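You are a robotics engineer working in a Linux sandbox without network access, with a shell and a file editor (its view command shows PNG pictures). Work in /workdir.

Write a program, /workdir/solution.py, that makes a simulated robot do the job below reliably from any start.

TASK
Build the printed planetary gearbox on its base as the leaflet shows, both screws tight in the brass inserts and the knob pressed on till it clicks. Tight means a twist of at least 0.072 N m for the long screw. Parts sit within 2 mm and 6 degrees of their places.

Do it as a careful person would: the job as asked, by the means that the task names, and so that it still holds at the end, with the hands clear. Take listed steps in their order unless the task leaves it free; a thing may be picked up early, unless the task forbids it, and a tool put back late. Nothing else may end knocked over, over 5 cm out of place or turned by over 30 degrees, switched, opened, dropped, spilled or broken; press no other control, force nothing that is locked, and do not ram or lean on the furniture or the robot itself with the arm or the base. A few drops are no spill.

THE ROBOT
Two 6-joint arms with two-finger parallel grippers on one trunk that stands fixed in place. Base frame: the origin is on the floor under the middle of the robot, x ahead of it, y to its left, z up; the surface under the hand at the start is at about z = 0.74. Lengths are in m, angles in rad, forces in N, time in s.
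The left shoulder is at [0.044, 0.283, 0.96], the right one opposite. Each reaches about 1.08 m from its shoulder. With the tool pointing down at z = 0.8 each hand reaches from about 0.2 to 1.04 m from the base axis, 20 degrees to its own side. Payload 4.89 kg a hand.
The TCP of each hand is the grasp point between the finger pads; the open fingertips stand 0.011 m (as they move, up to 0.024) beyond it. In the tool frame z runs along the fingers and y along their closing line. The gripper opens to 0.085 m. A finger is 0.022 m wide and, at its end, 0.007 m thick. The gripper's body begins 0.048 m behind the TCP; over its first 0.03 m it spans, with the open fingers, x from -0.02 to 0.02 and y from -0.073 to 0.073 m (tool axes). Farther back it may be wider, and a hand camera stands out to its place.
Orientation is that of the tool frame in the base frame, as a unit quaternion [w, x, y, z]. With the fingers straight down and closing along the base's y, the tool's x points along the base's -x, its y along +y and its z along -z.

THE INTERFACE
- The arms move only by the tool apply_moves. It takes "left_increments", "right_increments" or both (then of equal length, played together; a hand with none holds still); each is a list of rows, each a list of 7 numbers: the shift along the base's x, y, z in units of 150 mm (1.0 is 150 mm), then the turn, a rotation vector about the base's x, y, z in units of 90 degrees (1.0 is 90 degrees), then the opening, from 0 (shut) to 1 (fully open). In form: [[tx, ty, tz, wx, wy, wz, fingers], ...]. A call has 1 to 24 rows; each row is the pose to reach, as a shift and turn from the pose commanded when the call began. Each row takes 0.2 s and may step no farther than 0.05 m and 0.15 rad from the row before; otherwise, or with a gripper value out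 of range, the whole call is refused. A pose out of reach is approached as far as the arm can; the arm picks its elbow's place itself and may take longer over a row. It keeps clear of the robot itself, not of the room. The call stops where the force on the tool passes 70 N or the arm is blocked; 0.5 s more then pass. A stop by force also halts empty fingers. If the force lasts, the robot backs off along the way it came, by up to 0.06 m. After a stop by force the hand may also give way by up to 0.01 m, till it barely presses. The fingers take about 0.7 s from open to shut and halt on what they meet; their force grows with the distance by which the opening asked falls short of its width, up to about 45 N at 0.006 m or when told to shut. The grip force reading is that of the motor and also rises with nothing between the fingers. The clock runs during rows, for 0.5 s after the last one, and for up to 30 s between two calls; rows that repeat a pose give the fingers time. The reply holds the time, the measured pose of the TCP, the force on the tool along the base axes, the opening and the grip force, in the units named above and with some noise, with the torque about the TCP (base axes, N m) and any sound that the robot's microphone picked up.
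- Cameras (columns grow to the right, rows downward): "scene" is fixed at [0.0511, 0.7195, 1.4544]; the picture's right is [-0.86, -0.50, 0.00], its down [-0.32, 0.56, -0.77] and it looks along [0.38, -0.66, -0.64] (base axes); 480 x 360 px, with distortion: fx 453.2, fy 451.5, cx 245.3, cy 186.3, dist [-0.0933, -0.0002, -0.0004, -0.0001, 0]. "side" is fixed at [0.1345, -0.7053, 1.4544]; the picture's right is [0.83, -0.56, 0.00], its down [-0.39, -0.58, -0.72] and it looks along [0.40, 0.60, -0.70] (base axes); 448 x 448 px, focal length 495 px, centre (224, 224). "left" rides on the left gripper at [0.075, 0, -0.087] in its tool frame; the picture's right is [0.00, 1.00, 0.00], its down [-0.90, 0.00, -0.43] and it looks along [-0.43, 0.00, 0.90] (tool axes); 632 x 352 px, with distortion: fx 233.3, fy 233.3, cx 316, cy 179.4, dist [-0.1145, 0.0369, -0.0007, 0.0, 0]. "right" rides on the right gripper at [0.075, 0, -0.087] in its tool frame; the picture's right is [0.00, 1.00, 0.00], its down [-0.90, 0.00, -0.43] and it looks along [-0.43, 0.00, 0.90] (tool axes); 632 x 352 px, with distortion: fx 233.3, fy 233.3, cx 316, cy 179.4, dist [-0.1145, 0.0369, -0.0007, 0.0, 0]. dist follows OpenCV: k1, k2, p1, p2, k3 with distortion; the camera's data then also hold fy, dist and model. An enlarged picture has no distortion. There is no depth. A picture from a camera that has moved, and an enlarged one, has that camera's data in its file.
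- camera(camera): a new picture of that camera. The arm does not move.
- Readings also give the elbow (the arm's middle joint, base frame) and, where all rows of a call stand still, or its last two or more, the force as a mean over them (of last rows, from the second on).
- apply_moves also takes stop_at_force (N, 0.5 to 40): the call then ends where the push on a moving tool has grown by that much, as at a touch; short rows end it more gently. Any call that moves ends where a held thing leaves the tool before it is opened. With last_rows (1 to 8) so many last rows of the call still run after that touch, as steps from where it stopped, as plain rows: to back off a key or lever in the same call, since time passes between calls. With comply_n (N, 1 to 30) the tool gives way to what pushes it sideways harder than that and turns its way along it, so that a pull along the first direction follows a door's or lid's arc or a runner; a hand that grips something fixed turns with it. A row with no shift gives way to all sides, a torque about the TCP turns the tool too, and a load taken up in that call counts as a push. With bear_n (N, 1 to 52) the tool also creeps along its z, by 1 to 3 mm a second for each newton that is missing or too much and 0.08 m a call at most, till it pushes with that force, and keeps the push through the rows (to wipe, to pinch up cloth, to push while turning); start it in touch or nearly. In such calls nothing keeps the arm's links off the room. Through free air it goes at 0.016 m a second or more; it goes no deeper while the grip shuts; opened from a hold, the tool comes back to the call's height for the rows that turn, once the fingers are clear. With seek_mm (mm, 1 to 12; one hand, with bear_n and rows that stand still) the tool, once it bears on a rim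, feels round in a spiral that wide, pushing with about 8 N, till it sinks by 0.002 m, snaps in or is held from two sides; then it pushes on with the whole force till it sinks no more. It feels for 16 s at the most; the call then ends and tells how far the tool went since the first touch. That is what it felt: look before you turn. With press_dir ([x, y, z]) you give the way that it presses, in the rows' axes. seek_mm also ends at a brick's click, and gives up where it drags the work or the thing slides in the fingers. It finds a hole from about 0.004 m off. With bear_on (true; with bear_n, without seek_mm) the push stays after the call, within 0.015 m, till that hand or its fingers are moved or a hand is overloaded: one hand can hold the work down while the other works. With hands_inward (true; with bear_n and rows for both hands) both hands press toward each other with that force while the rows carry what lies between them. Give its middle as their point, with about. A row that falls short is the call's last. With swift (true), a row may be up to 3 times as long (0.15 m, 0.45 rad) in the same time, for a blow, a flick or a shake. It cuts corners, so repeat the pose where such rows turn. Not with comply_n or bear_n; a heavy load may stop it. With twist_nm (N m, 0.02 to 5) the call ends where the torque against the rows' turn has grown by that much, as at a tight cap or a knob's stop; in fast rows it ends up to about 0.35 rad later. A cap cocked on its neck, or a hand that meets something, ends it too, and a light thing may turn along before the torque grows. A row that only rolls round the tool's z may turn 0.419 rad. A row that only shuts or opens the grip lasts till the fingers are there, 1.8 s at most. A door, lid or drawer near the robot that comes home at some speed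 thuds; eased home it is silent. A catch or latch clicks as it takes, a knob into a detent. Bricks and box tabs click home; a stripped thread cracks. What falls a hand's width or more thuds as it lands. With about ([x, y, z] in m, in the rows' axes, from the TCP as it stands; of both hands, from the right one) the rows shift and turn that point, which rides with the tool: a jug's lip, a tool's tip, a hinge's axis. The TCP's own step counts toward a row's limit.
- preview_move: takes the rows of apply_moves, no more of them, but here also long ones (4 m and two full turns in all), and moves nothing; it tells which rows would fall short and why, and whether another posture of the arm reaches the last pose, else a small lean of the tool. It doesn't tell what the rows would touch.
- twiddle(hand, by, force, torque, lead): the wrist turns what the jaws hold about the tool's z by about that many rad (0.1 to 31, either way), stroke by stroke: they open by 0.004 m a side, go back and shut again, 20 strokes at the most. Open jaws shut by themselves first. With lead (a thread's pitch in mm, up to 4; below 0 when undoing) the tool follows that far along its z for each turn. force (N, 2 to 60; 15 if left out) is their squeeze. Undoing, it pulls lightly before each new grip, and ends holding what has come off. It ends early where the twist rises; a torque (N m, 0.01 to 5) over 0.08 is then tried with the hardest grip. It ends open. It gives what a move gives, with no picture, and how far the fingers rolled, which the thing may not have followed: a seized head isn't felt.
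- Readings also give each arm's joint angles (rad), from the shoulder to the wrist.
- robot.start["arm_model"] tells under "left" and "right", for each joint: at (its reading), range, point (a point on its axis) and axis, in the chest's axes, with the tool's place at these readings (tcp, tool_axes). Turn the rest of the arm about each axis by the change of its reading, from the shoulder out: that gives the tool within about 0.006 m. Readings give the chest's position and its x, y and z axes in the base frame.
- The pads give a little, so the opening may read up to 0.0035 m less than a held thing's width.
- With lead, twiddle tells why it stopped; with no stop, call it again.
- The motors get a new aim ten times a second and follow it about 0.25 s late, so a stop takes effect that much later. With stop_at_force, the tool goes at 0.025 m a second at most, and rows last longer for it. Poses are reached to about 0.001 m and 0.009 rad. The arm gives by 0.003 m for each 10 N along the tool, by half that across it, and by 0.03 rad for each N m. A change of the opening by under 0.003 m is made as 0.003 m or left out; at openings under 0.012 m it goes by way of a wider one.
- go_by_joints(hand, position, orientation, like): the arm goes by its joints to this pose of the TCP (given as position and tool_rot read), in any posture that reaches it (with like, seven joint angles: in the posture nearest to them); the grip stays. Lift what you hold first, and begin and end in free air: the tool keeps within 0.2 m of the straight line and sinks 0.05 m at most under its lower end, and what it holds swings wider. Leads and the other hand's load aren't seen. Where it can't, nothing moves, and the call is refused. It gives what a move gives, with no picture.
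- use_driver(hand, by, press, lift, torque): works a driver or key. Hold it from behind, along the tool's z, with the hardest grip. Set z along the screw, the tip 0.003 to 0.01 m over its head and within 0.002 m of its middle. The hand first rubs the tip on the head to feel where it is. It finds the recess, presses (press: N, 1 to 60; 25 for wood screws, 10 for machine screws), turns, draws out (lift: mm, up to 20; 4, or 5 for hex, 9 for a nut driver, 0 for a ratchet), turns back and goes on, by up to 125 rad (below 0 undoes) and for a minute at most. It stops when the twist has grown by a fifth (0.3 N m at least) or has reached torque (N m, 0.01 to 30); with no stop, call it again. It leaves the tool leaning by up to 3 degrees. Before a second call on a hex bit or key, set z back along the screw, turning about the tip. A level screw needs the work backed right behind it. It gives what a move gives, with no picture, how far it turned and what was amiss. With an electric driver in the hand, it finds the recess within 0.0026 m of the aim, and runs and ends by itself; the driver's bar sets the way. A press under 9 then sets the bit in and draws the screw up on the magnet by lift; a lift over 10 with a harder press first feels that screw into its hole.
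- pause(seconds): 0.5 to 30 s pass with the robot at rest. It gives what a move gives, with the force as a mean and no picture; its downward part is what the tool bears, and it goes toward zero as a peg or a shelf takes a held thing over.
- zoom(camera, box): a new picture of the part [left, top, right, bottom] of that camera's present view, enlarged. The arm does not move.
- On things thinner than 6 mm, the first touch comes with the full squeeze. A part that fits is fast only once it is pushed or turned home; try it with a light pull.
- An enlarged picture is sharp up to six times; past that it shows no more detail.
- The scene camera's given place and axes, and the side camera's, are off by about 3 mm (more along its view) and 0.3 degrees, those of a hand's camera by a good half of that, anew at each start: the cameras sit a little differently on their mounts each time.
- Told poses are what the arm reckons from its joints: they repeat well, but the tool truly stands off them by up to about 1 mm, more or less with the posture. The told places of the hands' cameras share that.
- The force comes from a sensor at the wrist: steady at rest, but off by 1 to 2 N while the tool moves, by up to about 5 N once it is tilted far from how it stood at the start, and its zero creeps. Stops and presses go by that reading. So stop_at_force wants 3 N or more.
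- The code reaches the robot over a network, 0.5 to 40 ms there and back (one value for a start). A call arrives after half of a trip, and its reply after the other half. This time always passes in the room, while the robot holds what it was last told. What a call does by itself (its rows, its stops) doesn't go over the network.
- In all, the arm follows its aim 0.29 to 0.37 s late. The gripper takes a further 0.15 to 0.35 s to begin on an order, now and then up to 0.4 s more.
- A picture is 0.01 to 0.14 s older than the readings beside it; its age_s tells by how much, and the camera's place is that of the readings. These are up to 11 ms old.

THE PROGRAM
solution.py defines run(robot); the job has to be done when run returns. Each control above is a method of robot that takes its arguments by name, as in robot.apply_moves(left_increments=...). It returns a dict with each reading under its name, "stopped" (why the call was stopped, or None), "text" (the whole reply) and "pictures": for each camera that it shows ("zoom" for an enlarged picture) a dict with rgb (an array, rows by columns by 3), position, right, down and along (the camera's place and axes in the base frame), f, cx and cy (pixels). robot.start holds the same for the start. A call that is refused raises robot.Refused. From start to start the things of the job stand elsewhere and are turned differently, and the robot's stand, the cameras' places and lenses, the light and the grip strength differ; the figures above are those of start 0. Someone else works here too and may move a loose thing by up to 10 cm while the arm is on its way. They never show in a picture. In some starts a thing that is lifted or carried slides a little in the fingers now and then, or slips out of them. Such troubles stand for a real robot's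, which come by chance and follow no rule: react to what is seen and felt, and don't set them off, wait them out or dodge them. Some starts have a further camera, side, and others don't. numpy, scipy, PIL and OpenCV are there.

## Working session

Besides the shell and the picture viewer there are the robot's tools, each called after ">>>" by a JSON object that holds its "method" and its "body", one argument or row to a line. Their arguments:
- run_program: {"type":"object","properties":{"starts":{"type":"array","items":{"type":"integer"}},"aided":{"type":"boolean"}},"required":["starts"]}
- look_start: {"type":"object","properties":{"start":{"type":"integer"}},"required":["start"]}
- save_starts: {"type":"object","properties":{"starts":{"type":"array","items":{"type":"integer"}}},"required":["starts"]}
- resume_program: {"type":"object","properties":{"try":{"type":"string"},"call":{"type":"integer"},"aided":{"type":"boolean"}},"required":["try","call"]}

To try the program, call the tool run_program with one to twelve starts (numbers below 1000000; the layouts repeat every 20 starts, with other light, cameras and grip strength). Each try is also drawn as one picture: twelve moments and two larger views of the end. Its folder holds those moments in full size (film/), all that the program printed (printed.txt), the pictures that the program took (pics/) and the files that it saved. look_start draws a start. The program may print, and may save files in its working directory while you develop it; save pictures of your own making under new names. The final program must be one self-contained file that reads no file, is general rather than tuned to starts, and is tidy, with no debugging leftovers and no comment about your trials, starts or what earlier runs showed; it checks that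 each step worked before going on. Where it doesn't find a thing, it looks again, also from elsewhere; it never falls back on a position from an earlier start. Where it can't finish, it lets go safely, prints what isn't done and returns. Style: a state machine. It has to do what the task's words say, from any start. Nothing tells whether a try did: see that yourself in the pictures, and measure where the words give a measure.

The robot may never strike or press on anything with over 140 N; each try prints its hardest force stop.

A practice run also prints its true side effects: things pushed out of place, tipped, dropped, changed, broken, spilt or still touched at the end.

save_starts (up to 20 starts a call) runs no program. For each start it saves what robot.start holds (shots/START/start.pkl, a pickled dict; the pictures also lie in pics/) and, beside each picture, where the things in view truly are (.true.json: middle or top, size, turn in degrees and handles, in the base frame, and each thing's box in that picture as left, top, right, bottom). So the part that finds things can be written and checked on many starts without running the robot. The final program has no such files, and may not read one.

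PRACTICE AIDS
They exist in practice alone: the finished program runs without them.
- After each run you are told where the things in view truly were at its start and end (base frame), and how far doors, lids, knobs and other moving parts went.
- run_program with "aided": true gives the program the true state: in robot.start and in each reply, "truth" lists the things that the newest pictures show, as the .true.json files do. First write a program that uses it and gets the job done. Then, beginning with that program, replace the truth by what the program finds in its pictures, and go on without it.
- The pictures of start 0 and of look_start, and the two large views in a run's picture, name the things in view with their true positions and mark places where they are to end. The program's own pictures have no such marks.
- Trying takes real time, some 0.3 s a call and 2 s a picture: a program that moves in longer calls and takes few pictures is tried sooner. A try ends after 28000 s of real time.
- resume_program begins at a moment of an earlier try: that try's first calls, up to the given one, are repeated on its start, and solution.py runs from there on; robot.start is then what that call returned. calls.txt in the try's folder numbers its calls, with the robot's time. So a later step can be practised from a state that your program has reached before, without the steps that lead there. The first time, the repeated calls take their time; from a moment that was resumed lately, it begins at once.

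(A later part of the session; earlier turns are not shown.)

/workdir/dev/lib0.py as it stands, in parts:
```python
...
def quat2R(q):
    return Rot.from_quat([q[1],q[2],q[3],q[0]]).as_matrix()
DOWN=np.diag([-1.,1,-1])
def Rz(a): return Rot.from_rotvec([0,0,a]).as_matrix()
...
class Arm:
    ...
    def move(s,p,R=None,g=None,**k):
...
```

View /workdir/start0/pics/000_scene.png

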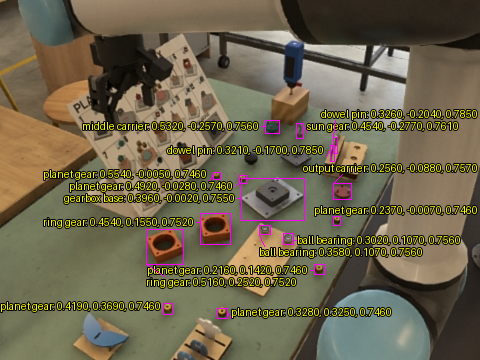

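```bash
cd /workdir && cat tools/mont.py; ls runs/009_start21/pics runs/004_start0/pics runs/005_start0/pics runs/008_start0/pics | grep -v json | tr '\n' ' '; python3 tools/mont.py v/s21.png 2 1 runs/009_start21/pics/*_zoom.png; cat dev/ba0.py dev/m1.py
```

```text
import sys, cv2, numpy as np
def mont(files, out, cols, scale=1.0, labels=None):
    ims=[cv2.imread(f) if isinstance(f,str) else f for f in files]
    ims=[i for i in ims if i is not None]
    if scale!=1: ims=[cv2.resize(i,None,fx=scale,fy=scale,interpolation=cv2.INTER_AREA if scale<1 else cv2.INTER_CUBIC) for i in ims]
    h=max(i.shape[0] for i in ims); w=max(i.shape[1] for i in ims)
    rows=(len(ims)+cols-1)//cols
    M=np.zeros((rows*h,cols*w,3),np.uint8)
    for k,i in enumerate(ims):
        r,c=divmod(k,cols); M[r*h:r*h+i.shape[0],c*w:c*w+i.shape[1]]=i
        if labels: cv2.putText(M,str(labels[k]),(c*w+3,r*h+14),0,0.5,(0,255,255),1,cv2.LINE_AA)
    cv2.imwrite(out,M)
if __name__=='__main__':
    import os
    fs=sys.argv[4:]
    mont(fs,sys.argv[1],int(sys.argv[2]),float(sys.argv[3]),[os.path.basename(f)[:-4] for f in fs])
runs/004_start0/pics: 000_left.png 000_right.png 000_scene.png 000_side.png 005_zoom.png 007_zoom.png 011_zoom.png 013_zoom.png 017_zoom.png 019_zoom.png 023_zoom.png 025_zoom.png 029_zoom.png 031_zoom.png 035_zoom.png 037_zoom.png 041_zoom.png 043_zoom.png 047_zoom.png 049_zoom.png 053_zoom.png 055_zoom.png  runs/005_start0/pics: 000_left.png 000_right.png 000_scene.png 000_side.png 006_zoom.png 007_zoom.png 008_zoom.png 009_zoom.png 010_zoom.png 011_zoom.png 016_zoom.png 017_zoom.png 018_zoom.png 022_zoom.png 027_zoom.png 028_zoom.png 033_zoom.png 034_zoom.png 036_zoom.png 037_zoom.png  runs/008_start0/pics: 000_left.png 000_right.png 000_scene.png 000_side.png 015_zoom.png 017_zoom.png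 020_zoom.png 036_zoom.png 039_zoom.png 041_zoom.png 057_zoom.png 060_zoom.png 062_zoom.png 078_zoom.png 081_zoom.png 083_zoom.png 099_zoom.png 101_zoom.png 103_zoom.png 118_zoom.png 121_zoom.png 123_zoom.png 138_zoom.png 140_zoom.png 142_zoom.png 157_zoom.png 160_zoom.png 162_zoom.png  runs/009_start21/pics: 000_left.png 000_right.png 000_scene.png 000_side.png 006_zoom.png 008_zoom.png 010_zoom.png 013_zoom.png 015_zoom.png 018_zoom.png 020_zoom.png 022_zoom.png import sys; sys.path.insert(0,'/workdir/dev')
from vis0 import *
log=pickle.load(open('runs/006_start0/calib.pkl','rb'))
LUM=(.33,.33,.33); YEL=(-.5,-.2,.7)
def model(g):
    h,rd,rb,ri,rp=g
    return [((h,h,0),rb,YEL),((-h,-h,0),rb,YEL),((h,h,0),ri,LUM),((-h,-h,0),ri,LUM),((h,-h,0),rd,LUM),((-h,h,0),rd,LUM),((0,0,0),rp,LUM)]
for hand in ('right','left'):
    V=[View(l[4]) for l in log if l[0]==hand]
    x=np.r_[np.zeros(7),0.396,-0.002,0.77,np.radians(-109),0.0225,0.0027,0.0045,0.0025,0.0113]
    im=V[2].ortho(x[7:10],0.04,0.0001,yaw=x[10]); cv2.imwrite('v/o.png',im[:,:,::-1])
    def pts(x):
        out=[]
        for c,r,w in model(x[11:16]):
            P,N=circle(c,r,32); R=Rz(x[10]); out.append((P@R.T+x[7:10],N@R.T,w))
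        return out
    for it,rng in enumerate([12,8,5,3,2,2]):
        M=[]
        for v in V:
            v.set(x[:7]); M.append([edges(v,P,N,rng,w) for P,N,w in pts(x)])
        def res(x):
            p=pts(x); o=[]
            for v,m in zip(V,M):
                v.set(x[:7])
                o.append(np.concatenate([((v.proj(P)-e)*n).sum(1)*(s>3) for (P,N,w),(e,n,s) in zip(p,m)]))
            return np.concatenate(o)
        r=least_squares(res,x,loss='soft_l1',f_scale=max(0.3,rng/4),x_scale=1e-3); x=r.x
        print(hand,x[:7]*1e3,x[7:10],np.degrees(x[10]),x[11:]*1e3,np.median(abs(r.fun)))
    for v,m,l in zip(V,M,[l for l in log if l[0]==hand]):
        v.set(x[:7])
        def res1(y):
            xx=x.copy(); xx[7:11]+=y
            return np.concatenate([((v.proj(P)-e)*n).sum(1)*(s>3) for (P,N,w),(e,n,s) in zip(pts(xx),m)])
        r=least_squares(res1,np.zeros(4),loss='soft_l1',f_scale=.3,x_scale=1e-3)
        r2=least_squares(lambda y:res1(np.r_[y[:2],0,y[2]]),np.zeros(3),loss='soft_l1',f_scale=.3,x_scale=1e-3)
        print(r.x*1e3,r2.x*1e3,round(np.median(abs(r.fun)),2))
import sys; sys.path.insert(0,'/workdir/dev')
from vis0 import *
calR=np.array([0.5786,-1.5835,0.9884,-0.098,0.4701,2.6774,-0.245])*1e-3
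P='runs/004_start0/pics/%03d_zoom.png'
def tri(obs):
    A=np.zeros((3,3)); b=np.zeros(3)
    for v,uv in obs:
        d=v.R@np.r_[(np.array(uv)-v.pp)/v.fs,1]; d/=np.linalg.norm(d); M=np.eye(3)-np.outer(d,d); A+=M; b+=M@v.c
    return np.linalg.solve(A,b)
def fitc(V,x,w=None,rngs=(8,4,2,2),arc=(0,2*np.pi)):
    x=np.array(x,float)
    for rng in rngs:
        Pp,N=circle(x[:3],x[3],60,*arc); M=[edges(v,Pp,N,rng,w) for v in V]
        def res(x):
            Pp,N=circle(x[:3],x[3],60,*arc); return np.concatenate([((v.proj(Pp)-e)*n).sum(1)*(s>3) for v,(e,n,s) in zip(V,M)])
        r=least_squares(res,x,loss='cauchy',f_scale=max(.3,rng/5),x_scale=1e-3); x=r.x
    return (x*1e3).round(2),round(float(np.median(abs(r.fun))),2)
if __name__=='__main__':
    log=pickle.load(open('runs/006_start0/calib.pkl','rb'))
    V=[View(l[4],calR) for l in log if l[0]=='right']
    LUM=(.33,.33,.33)
    print('pocket floor hole',fitc(V,[0.3959,-0.0025,0.7635,0.0044],LUM))
    print('rim',fitc(V,[0.3959,-0.0025,0.7697,0.0111],LUM))
    s=lambda u,v,c,r:(u/0.96-632*c,v/0.96-351*r)
    a,b=load(P%47,calR),load(P%49,calR)
    c=tri([(a,s(1533,1469,2,4)),(b,s(321,1933,0,5))]); print('cover',c,fitc([a,b],[*c,0.0111],LUM))
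    c=tri([(a,s(1670,1399,2,4)),(b,s(453,1890,0,5))]); print('cover hole',c,fitc([a,b],[*c,0.0026],LUM))
    c=tri([(a,s(1608,1605,2,4)),(b,s(382,2009,0,5))]); print('cover hole',c,fitc([a,b],[*c,0.0026],LUM))
    c=tri([(a,s(1394,1539,2,4)),(b,s(199,1975,0,5))]); print('cover hole',c,fitc([a,b],[*c,0.0026],LUM))
    a,b=load(P%53,calR),load(P%55,calR)
    c=tri([(a,s(924,1838,1,5)),(b,s(1531,1963,2,5))]); print('knob',c)
    a,b=load(P%41,calR),load(P%43,calR)
    c=tri([(a,s(296,1482,0,4)),(b,s(906,1595,1,4))]); print('brg',c,[fitc([a,b],[*c,r],w,(4,3,2,2)) for r,w in ((0.004,LUM),(0.006,-np.array(LUM)),(0.0095,LUM),(0.011,None))])
    a,b=load(P%35,calR),load(P%37,calR)
    for p,q in (((752,1135),(1372,1266)),((1066,1144),(1657,1270))):
        c=tri([(a,s(*p,1,3)),(b,s(*q,2,3))]); print('ring hole',c,fitc([a,b],[*c,0.0027],LUM))
    a,b=load(P%29,calR),load(P%31,calR)
    c=tri([(a,s(1513,812,2,2)),(b,s(301,1265,0,3))]); print('planet',c,fitc([a,b],[*c,0.0025],LUM))
    o=[a.ortho(c,0.012,0.00005)]
    a,b=load(P%17,calR),load(P%19,calR)
    for p,q in (((850,458),(1471,547)),((985,493),(1579,560)),((887,593),(1501,598))):
        c=tri([(a,s(*p,1,1)),(b,s(*q,2,1))]); print('mc pin',c,fitc([a,b],[*c,0.0015],-np.array(LUM),(3,2,2)))
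    a=load(P%23,calR); o.append(a.ortho(np.array([0.454,-0.2775,0.752]),0.012,0.00005))
    a=load(P%35,calR); o.append(a.ortho(np.array([0.454,0.1545,0.764]),0.030,0.000125,yaw=np.radians(43)))
    cv2.imwrite('v/o.png',np.hstack([i[:480,:480] for i in o])[:,:,::-1])
```

View /workdir/v/s21.png

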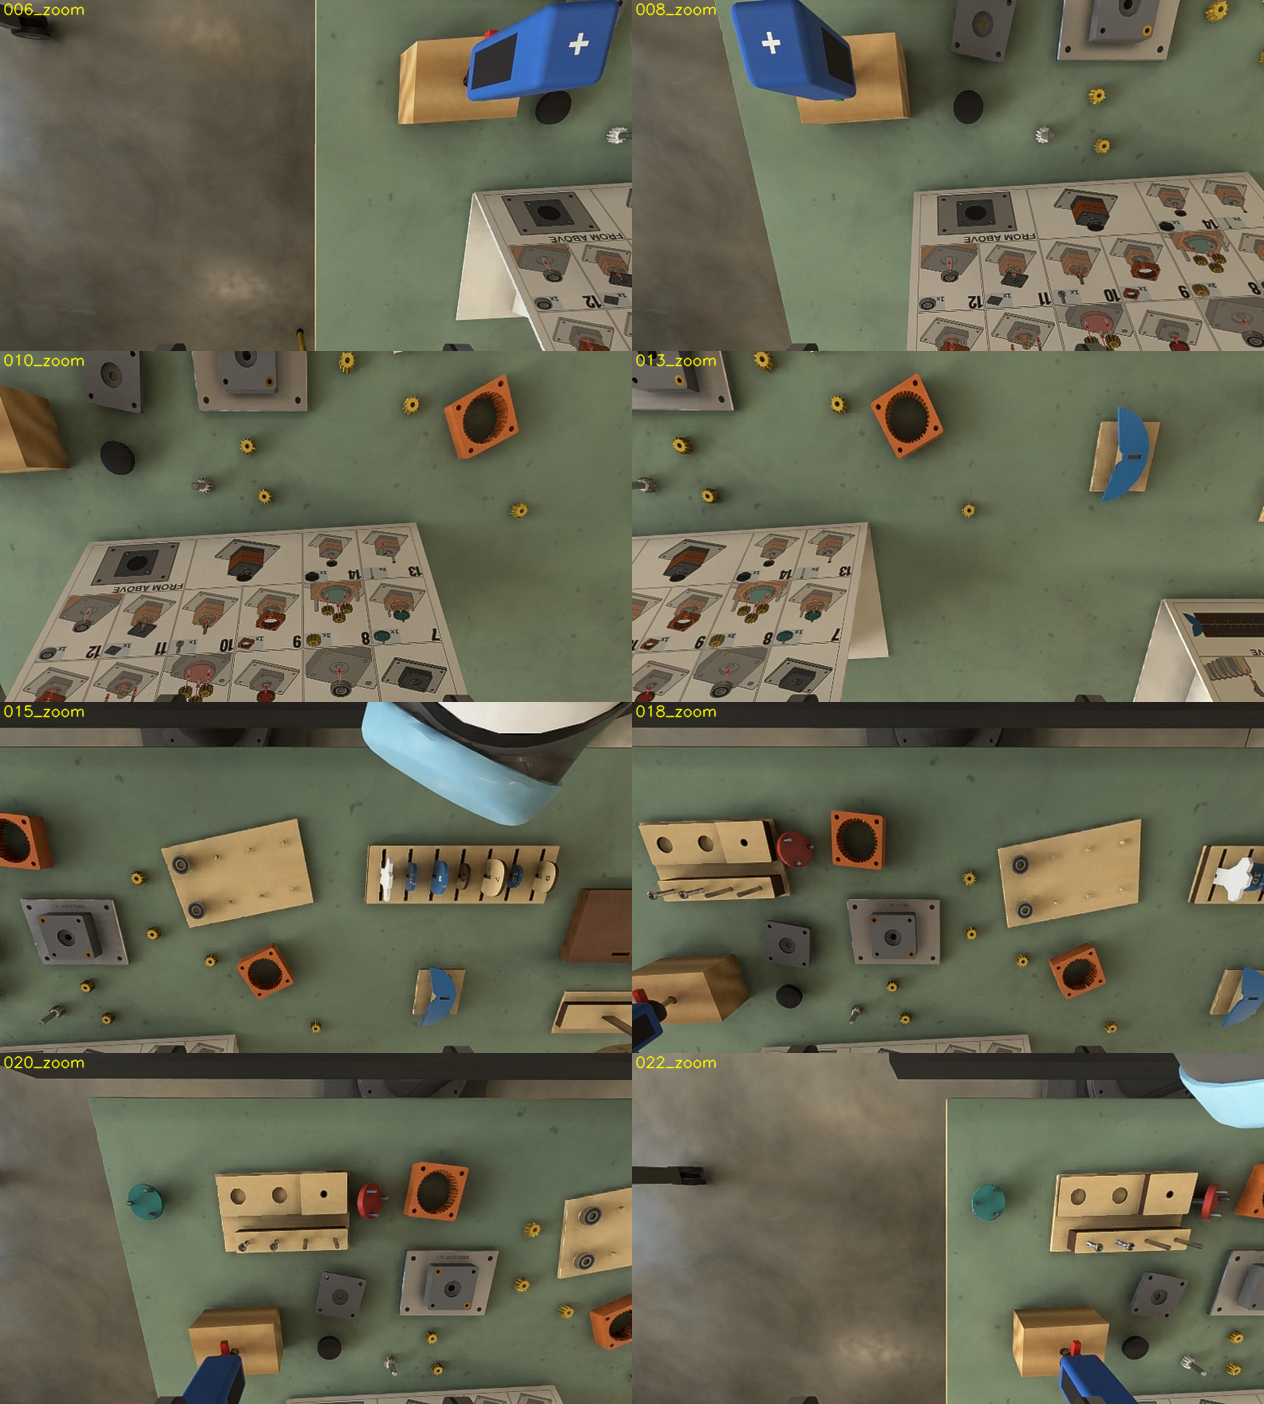

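```bash
cd /workdir && python3 tools/mont.py v/c4.png 3 0.75 runs/004_start0/pics/*_zoom.png; python3 tools/mont.py v/c8.png 4 0.55 runs/008_start0/pics/*_zoom.png; python3 tools/mont.py v/c5.png 3 0.75 runs/005_start0/pics/0{06,07,08,09,10,11,16,17,18,22,27,28,33,34,36,37}_zoom.png
```

```text
(no output)
```

View /workdir/v/c4.png

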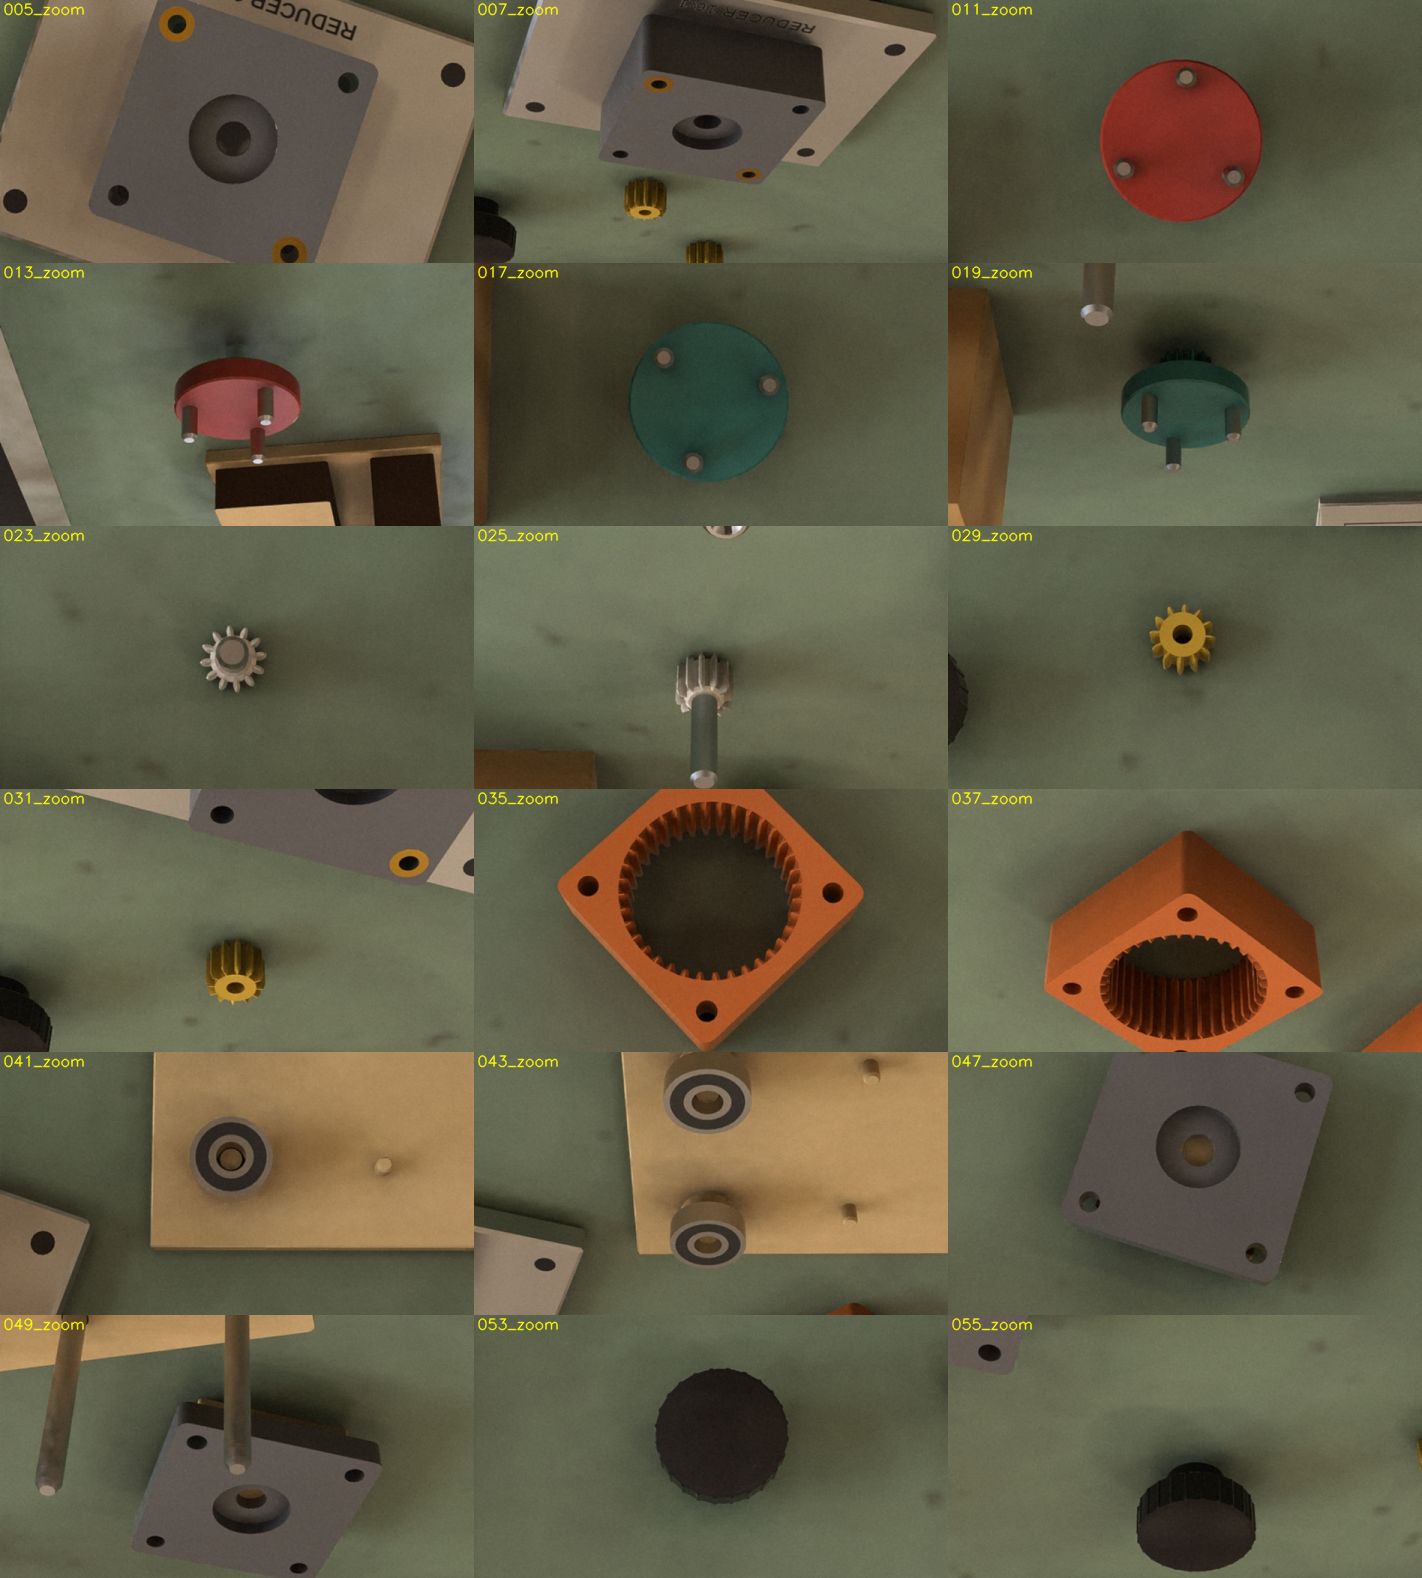

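View /workdir/v/c8.png

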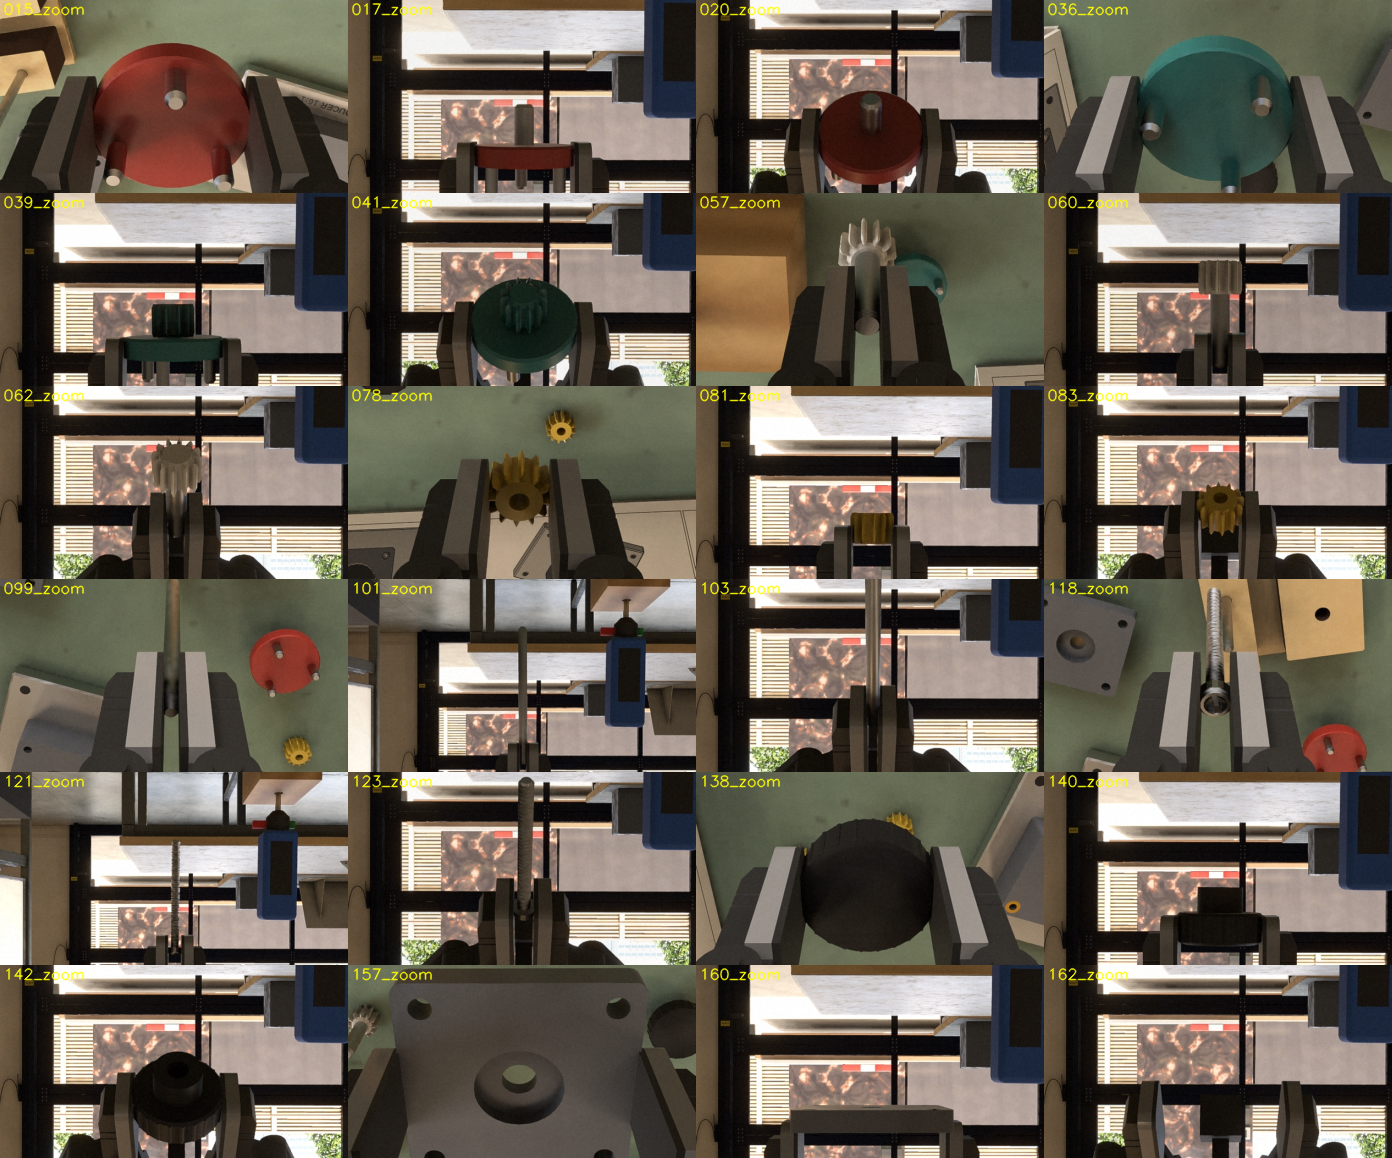

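View /workdir/v/c5.png

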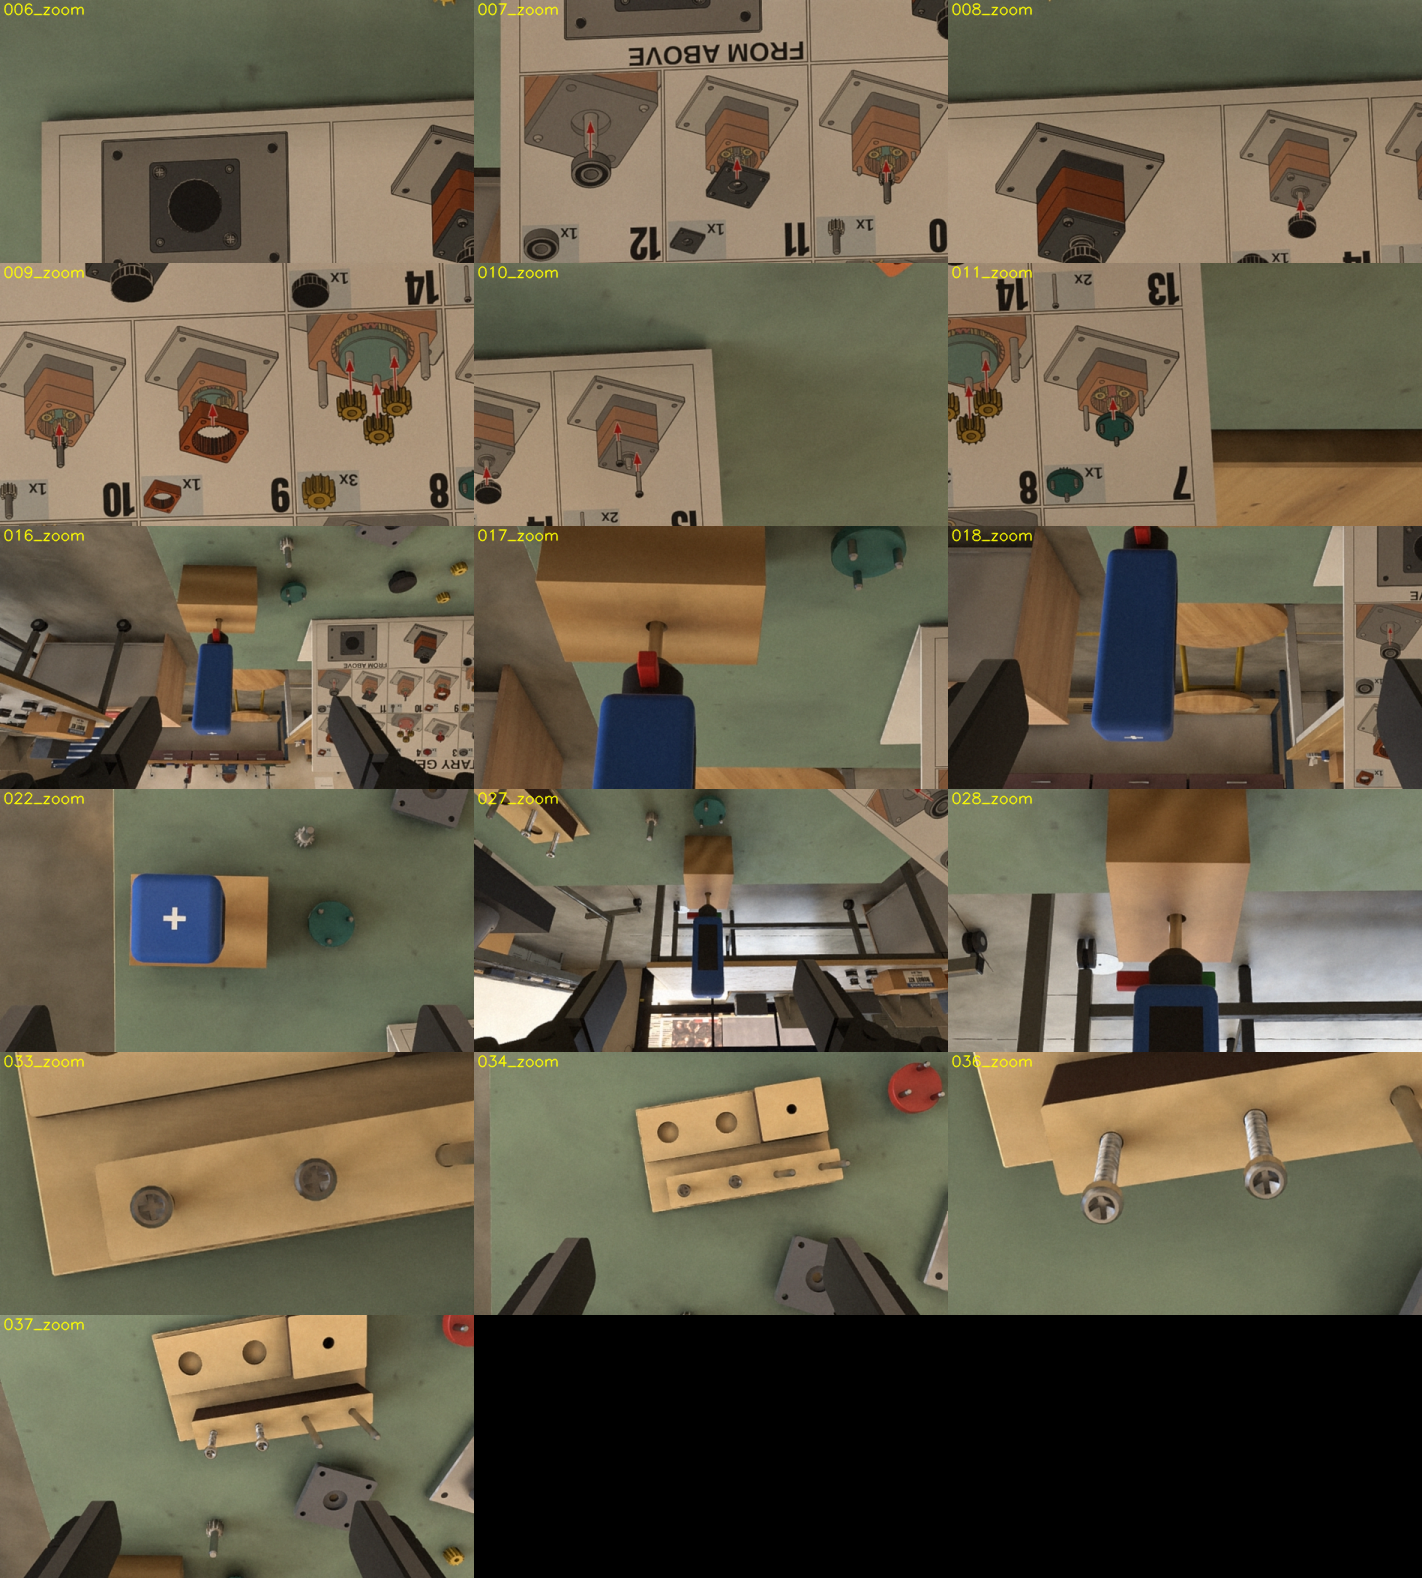

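```bash
cd /workdir && cat > solution.py <<'EOF'
import sys; sys.path.insert(0,'/workdir/dev')
from lib0 import *
def run(robot):
    rng=np.random.default_rng(0)
    L=Arm(robot,'left'); R=Arm(robot,'right')
    L.move([L.p[0],L.p[1],1.12],DOWN); L.move([0.35,0.68,1.15],DOWN)
    R.move([R.p[0],R.p[1],1.0],DOWN)
    def err(r,p,Q):
        return p-np.array(r['right_position']), Rot.from_matrix(Q@quat2R(r['right_tool_rot']).T).as_rotvec()
    def row(d,w): return list(np.array(d)/0.15)+list(np.array(w)/(np.pi/2))+[0.3]
    for mode in range(4):
      for k in range(4):
        p=np.array([0.42,-0.05,0.88])+rng.uniform(-0.05,0.05,3); Q=Rz(rng.uniform(-1,1))@DOWN
        r=R.move(p,Q,0.3); R.p=p
        out=[]
        for it in range(5):
            d,w=err(r,p,Q); out.append('%5.1f %5.1f %5.1f |%3.0f'%(*(d*1e3),np.linalg.norm(w)*1e3))
            if mode==0: rows=[row(d,w)]*2
            if mode==1: rows=[row(d+[0.002,0.004,0.006],w+[0.01,0.01,0.015])]*2+[row(d,w)]*2
            if mode==2: rows=[row(d+[0.002,0.004,0.006],w+[0.01,0.01,0.015])]*2+[row(d+np.array([0.002,0.004,0.006])*f,w+np.array([0.01,0.01,0.015])*f) for f in (0.6,0.3,0.1,0)]
            if mode==3: rows=[row(d+[0,0,0.012],w)]*2+[row(d,w)]*2
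            r=robot.apply_moves(right_increments=rows)
        print(mode,'   '.join(out))
        R.p=np.array(r['right_position']); R.R=quat2R(r['right_tool_rot'])
    print(r['text']); print(list(r))
EOF
```

```text
(no output)
```

>>> {"method": "run_program", "body": {
  "starts": [0]
}}

```text
start 0: the program ran to its end; ended at 153 s after 99 calls; force stops 0; side effects: none; picture: runs/010_start0/film.png
truly, at the start (base frame, m): gearbox base middle [0.396, -0.002, 0.755], turned -109.0 degrees; planet gear middle [0.419, 0.369, 0.746], turned -156.0 degrees; planet gear middle [0.328, 0.325, 0.746], turned -124.0 degrees; planet gear middle [0.216, 0.142, 0.746], turned -154.0 degrees; planet gear middle [0.554, -0.005, 0.746], turned -128.0 degrees; planet gear middle [0.492, -0.028, 0.746], turned -65.0 degrees; planet gear middle [0.237, -0.007, 0.746], turned 8.0 degrees; ball bearing middle [0.302, 0.107, 0.756], turned -90.0 degrees; ball bearing middle [0.358, 0.107, 0.756], turned -90.0 degrees; output carrier middle [0.256, -0.088, 0.757], turned 56.0 degrees; middle carrier middle [0.532, -0.257, 0.756], turned -15.0 degrees; sun gear middle [0.454, -0.277, 0.761], turned -143.0 degrees; dowel pin middle [0.321, -0.17, 0.785], turned -81.0 degrees; dowel pin middle [0.326, -0.204, 0.785], turned -81.0 degrees; ring gear middle [0.454, 0.155, 0.752], turned 43.0 degrees; ring gear middle [0.516, 0.252, 0.752], turned -31.0 degrees
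truly, at the end (base frame, m): gearbox base middle [0.396, -0.002, 0.755], turned -109.0 degrees; planet gear middle [0.419, 0.369, 0.746], turned -156.0 degrees; planet gear middle [0.328, 0.325, 0.746], turned -124.0 degrees; planet gear middle [0.216, 0.142, 0.746], turned -154.0 degrees; planet gear middle [0.554, -0.005, 0.746], turned -128.0 degrees; planet gear middle [0.492, -0.028, 0.746], turned -65.0 degrees; planet gear middle [0.237, -0.007, 0.746], turned 8.0 degrees; ball bearing middle [0.302, 0.107, 0.756], turned -90.0 degrees; ball bearing middle [0.358, 0.107, 0.756], turned -90.0 degrees; output carrier middle [0.256, -0.088, 0.757], turned 56.0 degrees; middle carrier middle [0.532, -0.257, 0.756], turned -15.0 degrees; sun gear middle [0.454, -0.277, 0.761], turned -143.0 degrees; dowel pin middle [0.321, -0.17, 0.785], turned -81.0 degrees; dowel pin middle [0.326, -0.204, 0.785], turned -81.0 degrees; ring gear middle [0.454, 0.155, 0.752], turned 43.0 degrees; ring gear middle [0.516, 0.252, 0.752], turned -31.0 degrees
 -0.4  -0.3 |  4     0.6   0.2  -0.4 |  5    -0.6   0.4   0.2 |  4     0.5   0.3  -0.0 |  7
1  -0.1   0.9   0.6 |  8     0.5  -0.5  -0.4 |  6    -0.6  -0.1  -0.4 |  7     0.0   0.5   0.7 |  5     0.2   0.3   0.4 |  4
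1   0.5   0.5  -0.4 |  7    -0.6  -0.4   0.0 |  5    -0.0   0.2   0.0 |  5     0.3  -0.1   0.5 |  8    -0.2  -0.4  -0.1 |  6
2  -0.2   0.3  -0.5 |  6     0.1   0.3   0.2 |  4     0.1  -0.2  -0.2 | 11    -0.2  -0.4  -0.3 |  8     0.1   0.0   0.2 |  6
2   0.3   0.3   0.0 |  6    -0.5  -0.6  -0.5 |  6    -0.0   0.7   0.5 |  7    -0.1  -0.3   0.2 |  6     0.2   0.0  -0.1 |  6
2   0.1  -0.1  -0.1 |  5    -0.2  -0.2   0.3 |  9    -0.1   0.2   0.1 |  4     0.4   0.1   0.1 |  4    -0.4  -0.4   0.0 |  7
2  -0.2   0.2   0.1 |  3     0.3  -0.1  -0.3 | 10    -0.6   1.4   0.2 |  6     0.3  -0.2   0.1 |  8     0.4  -0.9  -0.5 |  6
3   0.5   0.3   0.3 |  5    -0.3  -0.3  -0.2 |  6     0.0  -0.1  -0.1 |  3     0.3   0.1   0.2 |  3     0.0  -0.0  -0.3 |  8
3   0.1   0.1  -0.1 |  4     0.4  -0.0   0.0 |  8    -0.6  -0.6  -0.7 |  5     0.0  -0.2   0.3 |  5    -0.1  -0.2  -0.1 |  5
3  -0.1  -0.5   0.7 |  6    -0.1   0.1  -0.4 |  8     0.2   0.1   0.2 |  7     0.2   0.1  -0.2 |  4     0.0   0.0   0.4 |  4
3  -0.5   0.4  -0.2 |  4     0.5  -0.5   0.6 |  7    -0.1   0.4  -0.5 |  5    -0.3   0.4  -0.6 |  5     0.2  -0.6   0.3 |  5
t: 153.3
left_position: [0.3497, 0.6805, 1.1499]
left_tool_rot: [0.0, 0.001, 1.0, 0.001]
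left_force: [0.0, 0.0, -0.3]
left_torque: [0.02, -0.02, -0.01]
left_width: 0.0852
left_finger_force: 0.0
left_joint angles: [-1.084, -0.3, 0.0, 1.805, 1.506, 1.571, -1.084]
left_elbow: [0.0068, 0.3061, 1.366]
right_position: [0.4104, -0.08, 0.8387]
right_tool_rot: [-0.001, -0.08, 0.997, 0.002]
right_force: [0.2, 0.2, 0.9]
right_torque: [-0.02, 0.06, -0.02]
right_width: 0.0252
right_finger_force: 0.2
right_joint angles: [0.49, 0.253, 0.0, 2.154, 2.407, 1.566, 0.328]
right_elbow: [0.1509, -0.364, 1.3709]
right joints allow a turn about the tool's z of: [2.618, -3.316]
chest position: [0.0, 0.0001, 0.9601]
chest axes: [[1.0, 0.0, 0.0], [0.0, 1.0, 0.0], [0.0, 0.0, 1.0]]
['stopped', 'text', 't', 'left_position', 'left_tool_rot', 'left_force', 'left_torque', 'left_width', 'left_finger_force', 'left_joint angles', 'left_elbow', 'right_position', 'right_tool_rot', 'right_force', 'right_torque', 'right_width', 'right_finger_force', 'right_joint angles', 'right_elbow', "right joints allow a turn about the tool's z of", 'chest position', 'chest axes', 'pictures']
```

```bash
cd /workdir && cat > solution.py <<'EOF'
import sys; sys.path.insert(0,'/workdir/dev')
from lib0 import *
def run(robot):
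    rng=np.random.default_rng(0)
    L=Arm(robot,'left'); R=Arm(robot,'right')
    L.move([L.p[0],L.p[1],1.12],DOWN); L.move([0.35,0.68,1.15],DOWN)
    R.move([R.p[0],R.p[1],1.0],DOWN)
    def err(r,p,Q):
        return np.array(r['right_position'])-p, Rot.from_matrix(quat2R(r['right_tool_rot'])@Q.T).as_rotvec()
    def row(d,w=(0,0,0)): return list(np.array(d)/0.15)+list(np.array(w)/(np.pi/2))+[0.3]
    def show(tag,r,p,Q):
        d,w=err(r,p,Q); print('%-8s %5.1f %5.1f %5.1f | %3.0f %3.0f %3.0f'%(tag,*(d*1e3),*(w*1e3)),(np.array(r['right_joint angles'])*1e3).round().astype(int)[[0,1,3,4,5,6]])
    p=np.array([0.42,-0.05,0.86]); Q=Rz(0.4)@DOWN
    show('arrive',R.move(p,Q,0.3),p,Q)
    for k in range(2): show('still',robot.apply_moves(right_increments=[row([0,0,0])]*3),p,Q)
    for k in range(5): show('up',robot.apply_moves(right_increments=[row([0,0,0.012])]*2+[row([0,0,0])]),p,Q)
    for k in range(5): show('side',robot.apply_moves(right_increments=[row([0.003,0.005,0.004],[.02,.02,.02])]*2+[row([0,0,0])]),p,Q)
    for k in range(4): show('up1',robot.apply_moves(right_increments=[row([0,0,0.001])]*2+[row([0,0,0])]),p,Q)
    for k in range(10):
        p=p-[0,0,0.002]; show('down2',robot.apply_moves(right_increments=[row([0,0,-0.001]),row([0,0,-0.002])]),p,Q)
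    for k in range(14):
        p=p+[0,0.0002,0]; show('y.2',robot.apply_moves(right_increments=[row([0,0.0002,0])]),p,Q)
    for k in range(14):
        p=p+[0.0002,0,0]; show('x.2',robot.apply_moves(right_increments=[row([0.0002,0,0])]),p,Q)
EOF
```

```text
(no output)
```

>>> {"method": "run_program", "body": {
  "starts": [0]
}}

```text
start 0: the program ran to its end; ended at 63 s after 58 calls; force stops 0; side effects: none; picture: runs/011_start0/film.png
truly, at the start (base frame, m): gearbox base middle [0.396, -0.002, 0.755], turned -109.0 degrees; planet gear middle [0.419, 0.369, 0.746], turned -156.0 degrees; planet gear middle [0.328, 0.325, 0.746], turned -124.0 degrees; planet gear middle [0.216, 0.142, 0.746], turned -154.0 degrees; planet gear middle [0.554, -0.005, 0.746], turned -128.0 degrees; planet gear middle [0.492, -0.028, 0.746], turned -65.0 degrees; planet gear middle [0.237, -0.007, 0.746], turned 8.0 degrees; ball bearing middle [0.302, 0.107, 0.756], turned -90.0 degrees; ball bearing middle [0.358, 0.107, 0.756], turned -90.0 degrees; output carrier middle [0.256, -0.088, 0.757], turned 56.0 degrees; middle carrier middle [0.532, -0.257, 0.756], turned -15.0 degrees; sun gear middle [0.454, -0.277, 0.761], turned -143.0 degrees; dowel pin middle [0.321, -0.17, 0.785], turned -81.0 degrees; dowel pin middle [0.326, -0.204, 0.785], turned -81.0 degrees; ring gear middle [0.454, 0.155, 0.752], turned 43.0 degrees; ring gear middle [0.516, 0.252, 0.752], turned -31.0 degrees
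truly, at the end (base frame, m): gearbox base middle [0.396, -0.002, 0.755], turned -109.0 degrees; planet gear middle [0.419, 0.369, 0.746], turned -156.0 degrees; planet gear middle [0.328, 0.325, 0.746], turned -124.0 degrees; planet gear middle [0.216, 0.142, 0.746], turned -154.0 degrees; planet gear middle [0.554, -0.005, 0.746], turned -128.0 degrees; planet gear middle [0.492, -0.028, 0.746], turned -65.0 degrees; planet gear middle [0.237, -0.007, 0.746], turned 8.0 degrees; ball bearing middle [0.302, 0.107, 0.756], turned -90.0 degrees; ball bearing middle [0.358, 0.107, 0.756], turned -90.0 degrees; output carrier middle [0.256, -0.088, 0.757], turned 56.0 degrees; middle carrier middle [0.532, -0.257, 0.756], turned -15.0 degrees; sun gear middle [0.454, -0.277, 0.761], turned -143.0 degrees; dowel pin middle [0.321, -0.17, 0.785], turned -81.0 degrees; dowel pin middle [0.326, -0.204, 0.785], turned -81.0 degrees; ring gear middle [0.454, 0.155, 0.752], turned 43.0 degrees; ring gear middle [0.516, 0.252, 0.752], turned -31.0 degrees
9 2342 1574  138]
down2      0.3   0.1  -0.2 |  -4   1   1 [ 538  288 2061 2347 1574  138]
down2      0.6   0.1  -0.1 |  -4   1   1 [ 538  291 2063 2353 1574  138]
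down2      0.4   0.1  -0.3 |  -4   1   1 [ 538  295 2065 2358 1574  138]
down2      0.5   0.2  -0.3 |  -4   1   1 [ 538  300 2066 2365 1574  138]
down2      0.4   0.1   0.0 |  -4   1   1 [ 538  304 2068 2368 1574  138]
down2      0.3   0.3   0.0 |  -4   1   1 [ 538  307 2070 2375 1574  138]
y.2        0.3   0.1   0.1 |  -4   1   1 [ 538  307 2070 2375 1574  138]
y.2        0.2   0.6  -0.1 |  -4   1   1 [ 539  307 2070 2374 1574  140]
y.2        0.3   0.3  -0.1 |  -4   1   1 [ 539  307 2070 2374 1574  140]
y.2        0.2   0.1  -0.1 |  -4   1   1 [ 539  307 2070 2374 1574  140]
y.2        0.2  -0.1  -0.1 |  -4   1   1 [ 539  307 2070 2374 1574  140]
y.2        0.2  -0.3  -0.1 |  -4   1   1 [ 539  307 2070 2374 1574  140]
y.2       -0.4   0.5  -0.2 |  -4   1   1 [ 541  309 2068 2374 1574  141]
y.2       -0.4   0.2  -0.2 |  -4   1   1 [ 541  309 2068 2374 1574  141]
y.2        0.1   0.2  -0.1 |  -4   1   1 [ 541  309 2066 2374 1574  141]
y.2        0.1   0.0  -0.1 |  -4   1   1 [ 541  309 2066 2374 1574  141]
y.2        0.1  -0.2  -0.1 |  -4   1   1 [ 541  309 2066 2374 1574  141]
y.2        0.1  -0.4  -0.1 |  -4   1   1 [ 541  309 2066 2374 1574  141]
y.2       -0.2   0.3  -0.1 |  -4   1   1 [ 543  311 2065 2374 1574  143]
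y.2       -0.2   0.1  -0.1 |  -4   1   1 [ 543  311 2066 2374 1574  143]
x.2        0.4   0.7  -0.2 |  -4   1   1 [ 543  312 2063 2372 1574  143]
x.2        0.2   0.7  -0.2 |  -4   1   1 [ 543  312 2063 2372 1574  143]
x.2        0.1   0.7  -0.2 |  -4   1   1 [ 543  312 2063 2372 1574  143]
x.2       -0.2   0.7  -0.2 |  -4   1   1 [ 543  312 2063 2372 1574  143]
x.2       -0.4   0.7  -0.2 |  -4   1   1 [ 543  312 2063 2372 1574  143]
x.2       -0.1  -0.2   0.1 |  -4   1   1 [ 541  311 2063 2372 1574  141]
x.2        0.6   0.4  -0.1 |  -4   1   1 [ 541  312 2061 2372 1574  141]
x.2        0.4   0.4  -0.1 |  -4   1   1 [ 541  312 2061 2372 1574  141]
x.2        0.2   0.4  -0.1 |  -4   1   1 [ 541  312 2061 2372 1574  141]
x.2        0.0   0.4  -0.1 |  -4   1   1 [ 541  312 2061 2372 1574  141]
x.2       -0.2   0.4  -0.1 |  -4   1   1 [ 541  312 2061 2372 1574  141]
x.2       -0.4   0.4  -0.1 |  -4   1   1 [ 541  312 2061 2372 1574  141]
x.2        0.3   1.0  -0.1 |  -4   1   1 [ 541  316 2058 2370 1574  141]
x.2        0.1   0.9  -0.1 |  -4   1   1 [ 541  314 2058 2370 1574  141]
```

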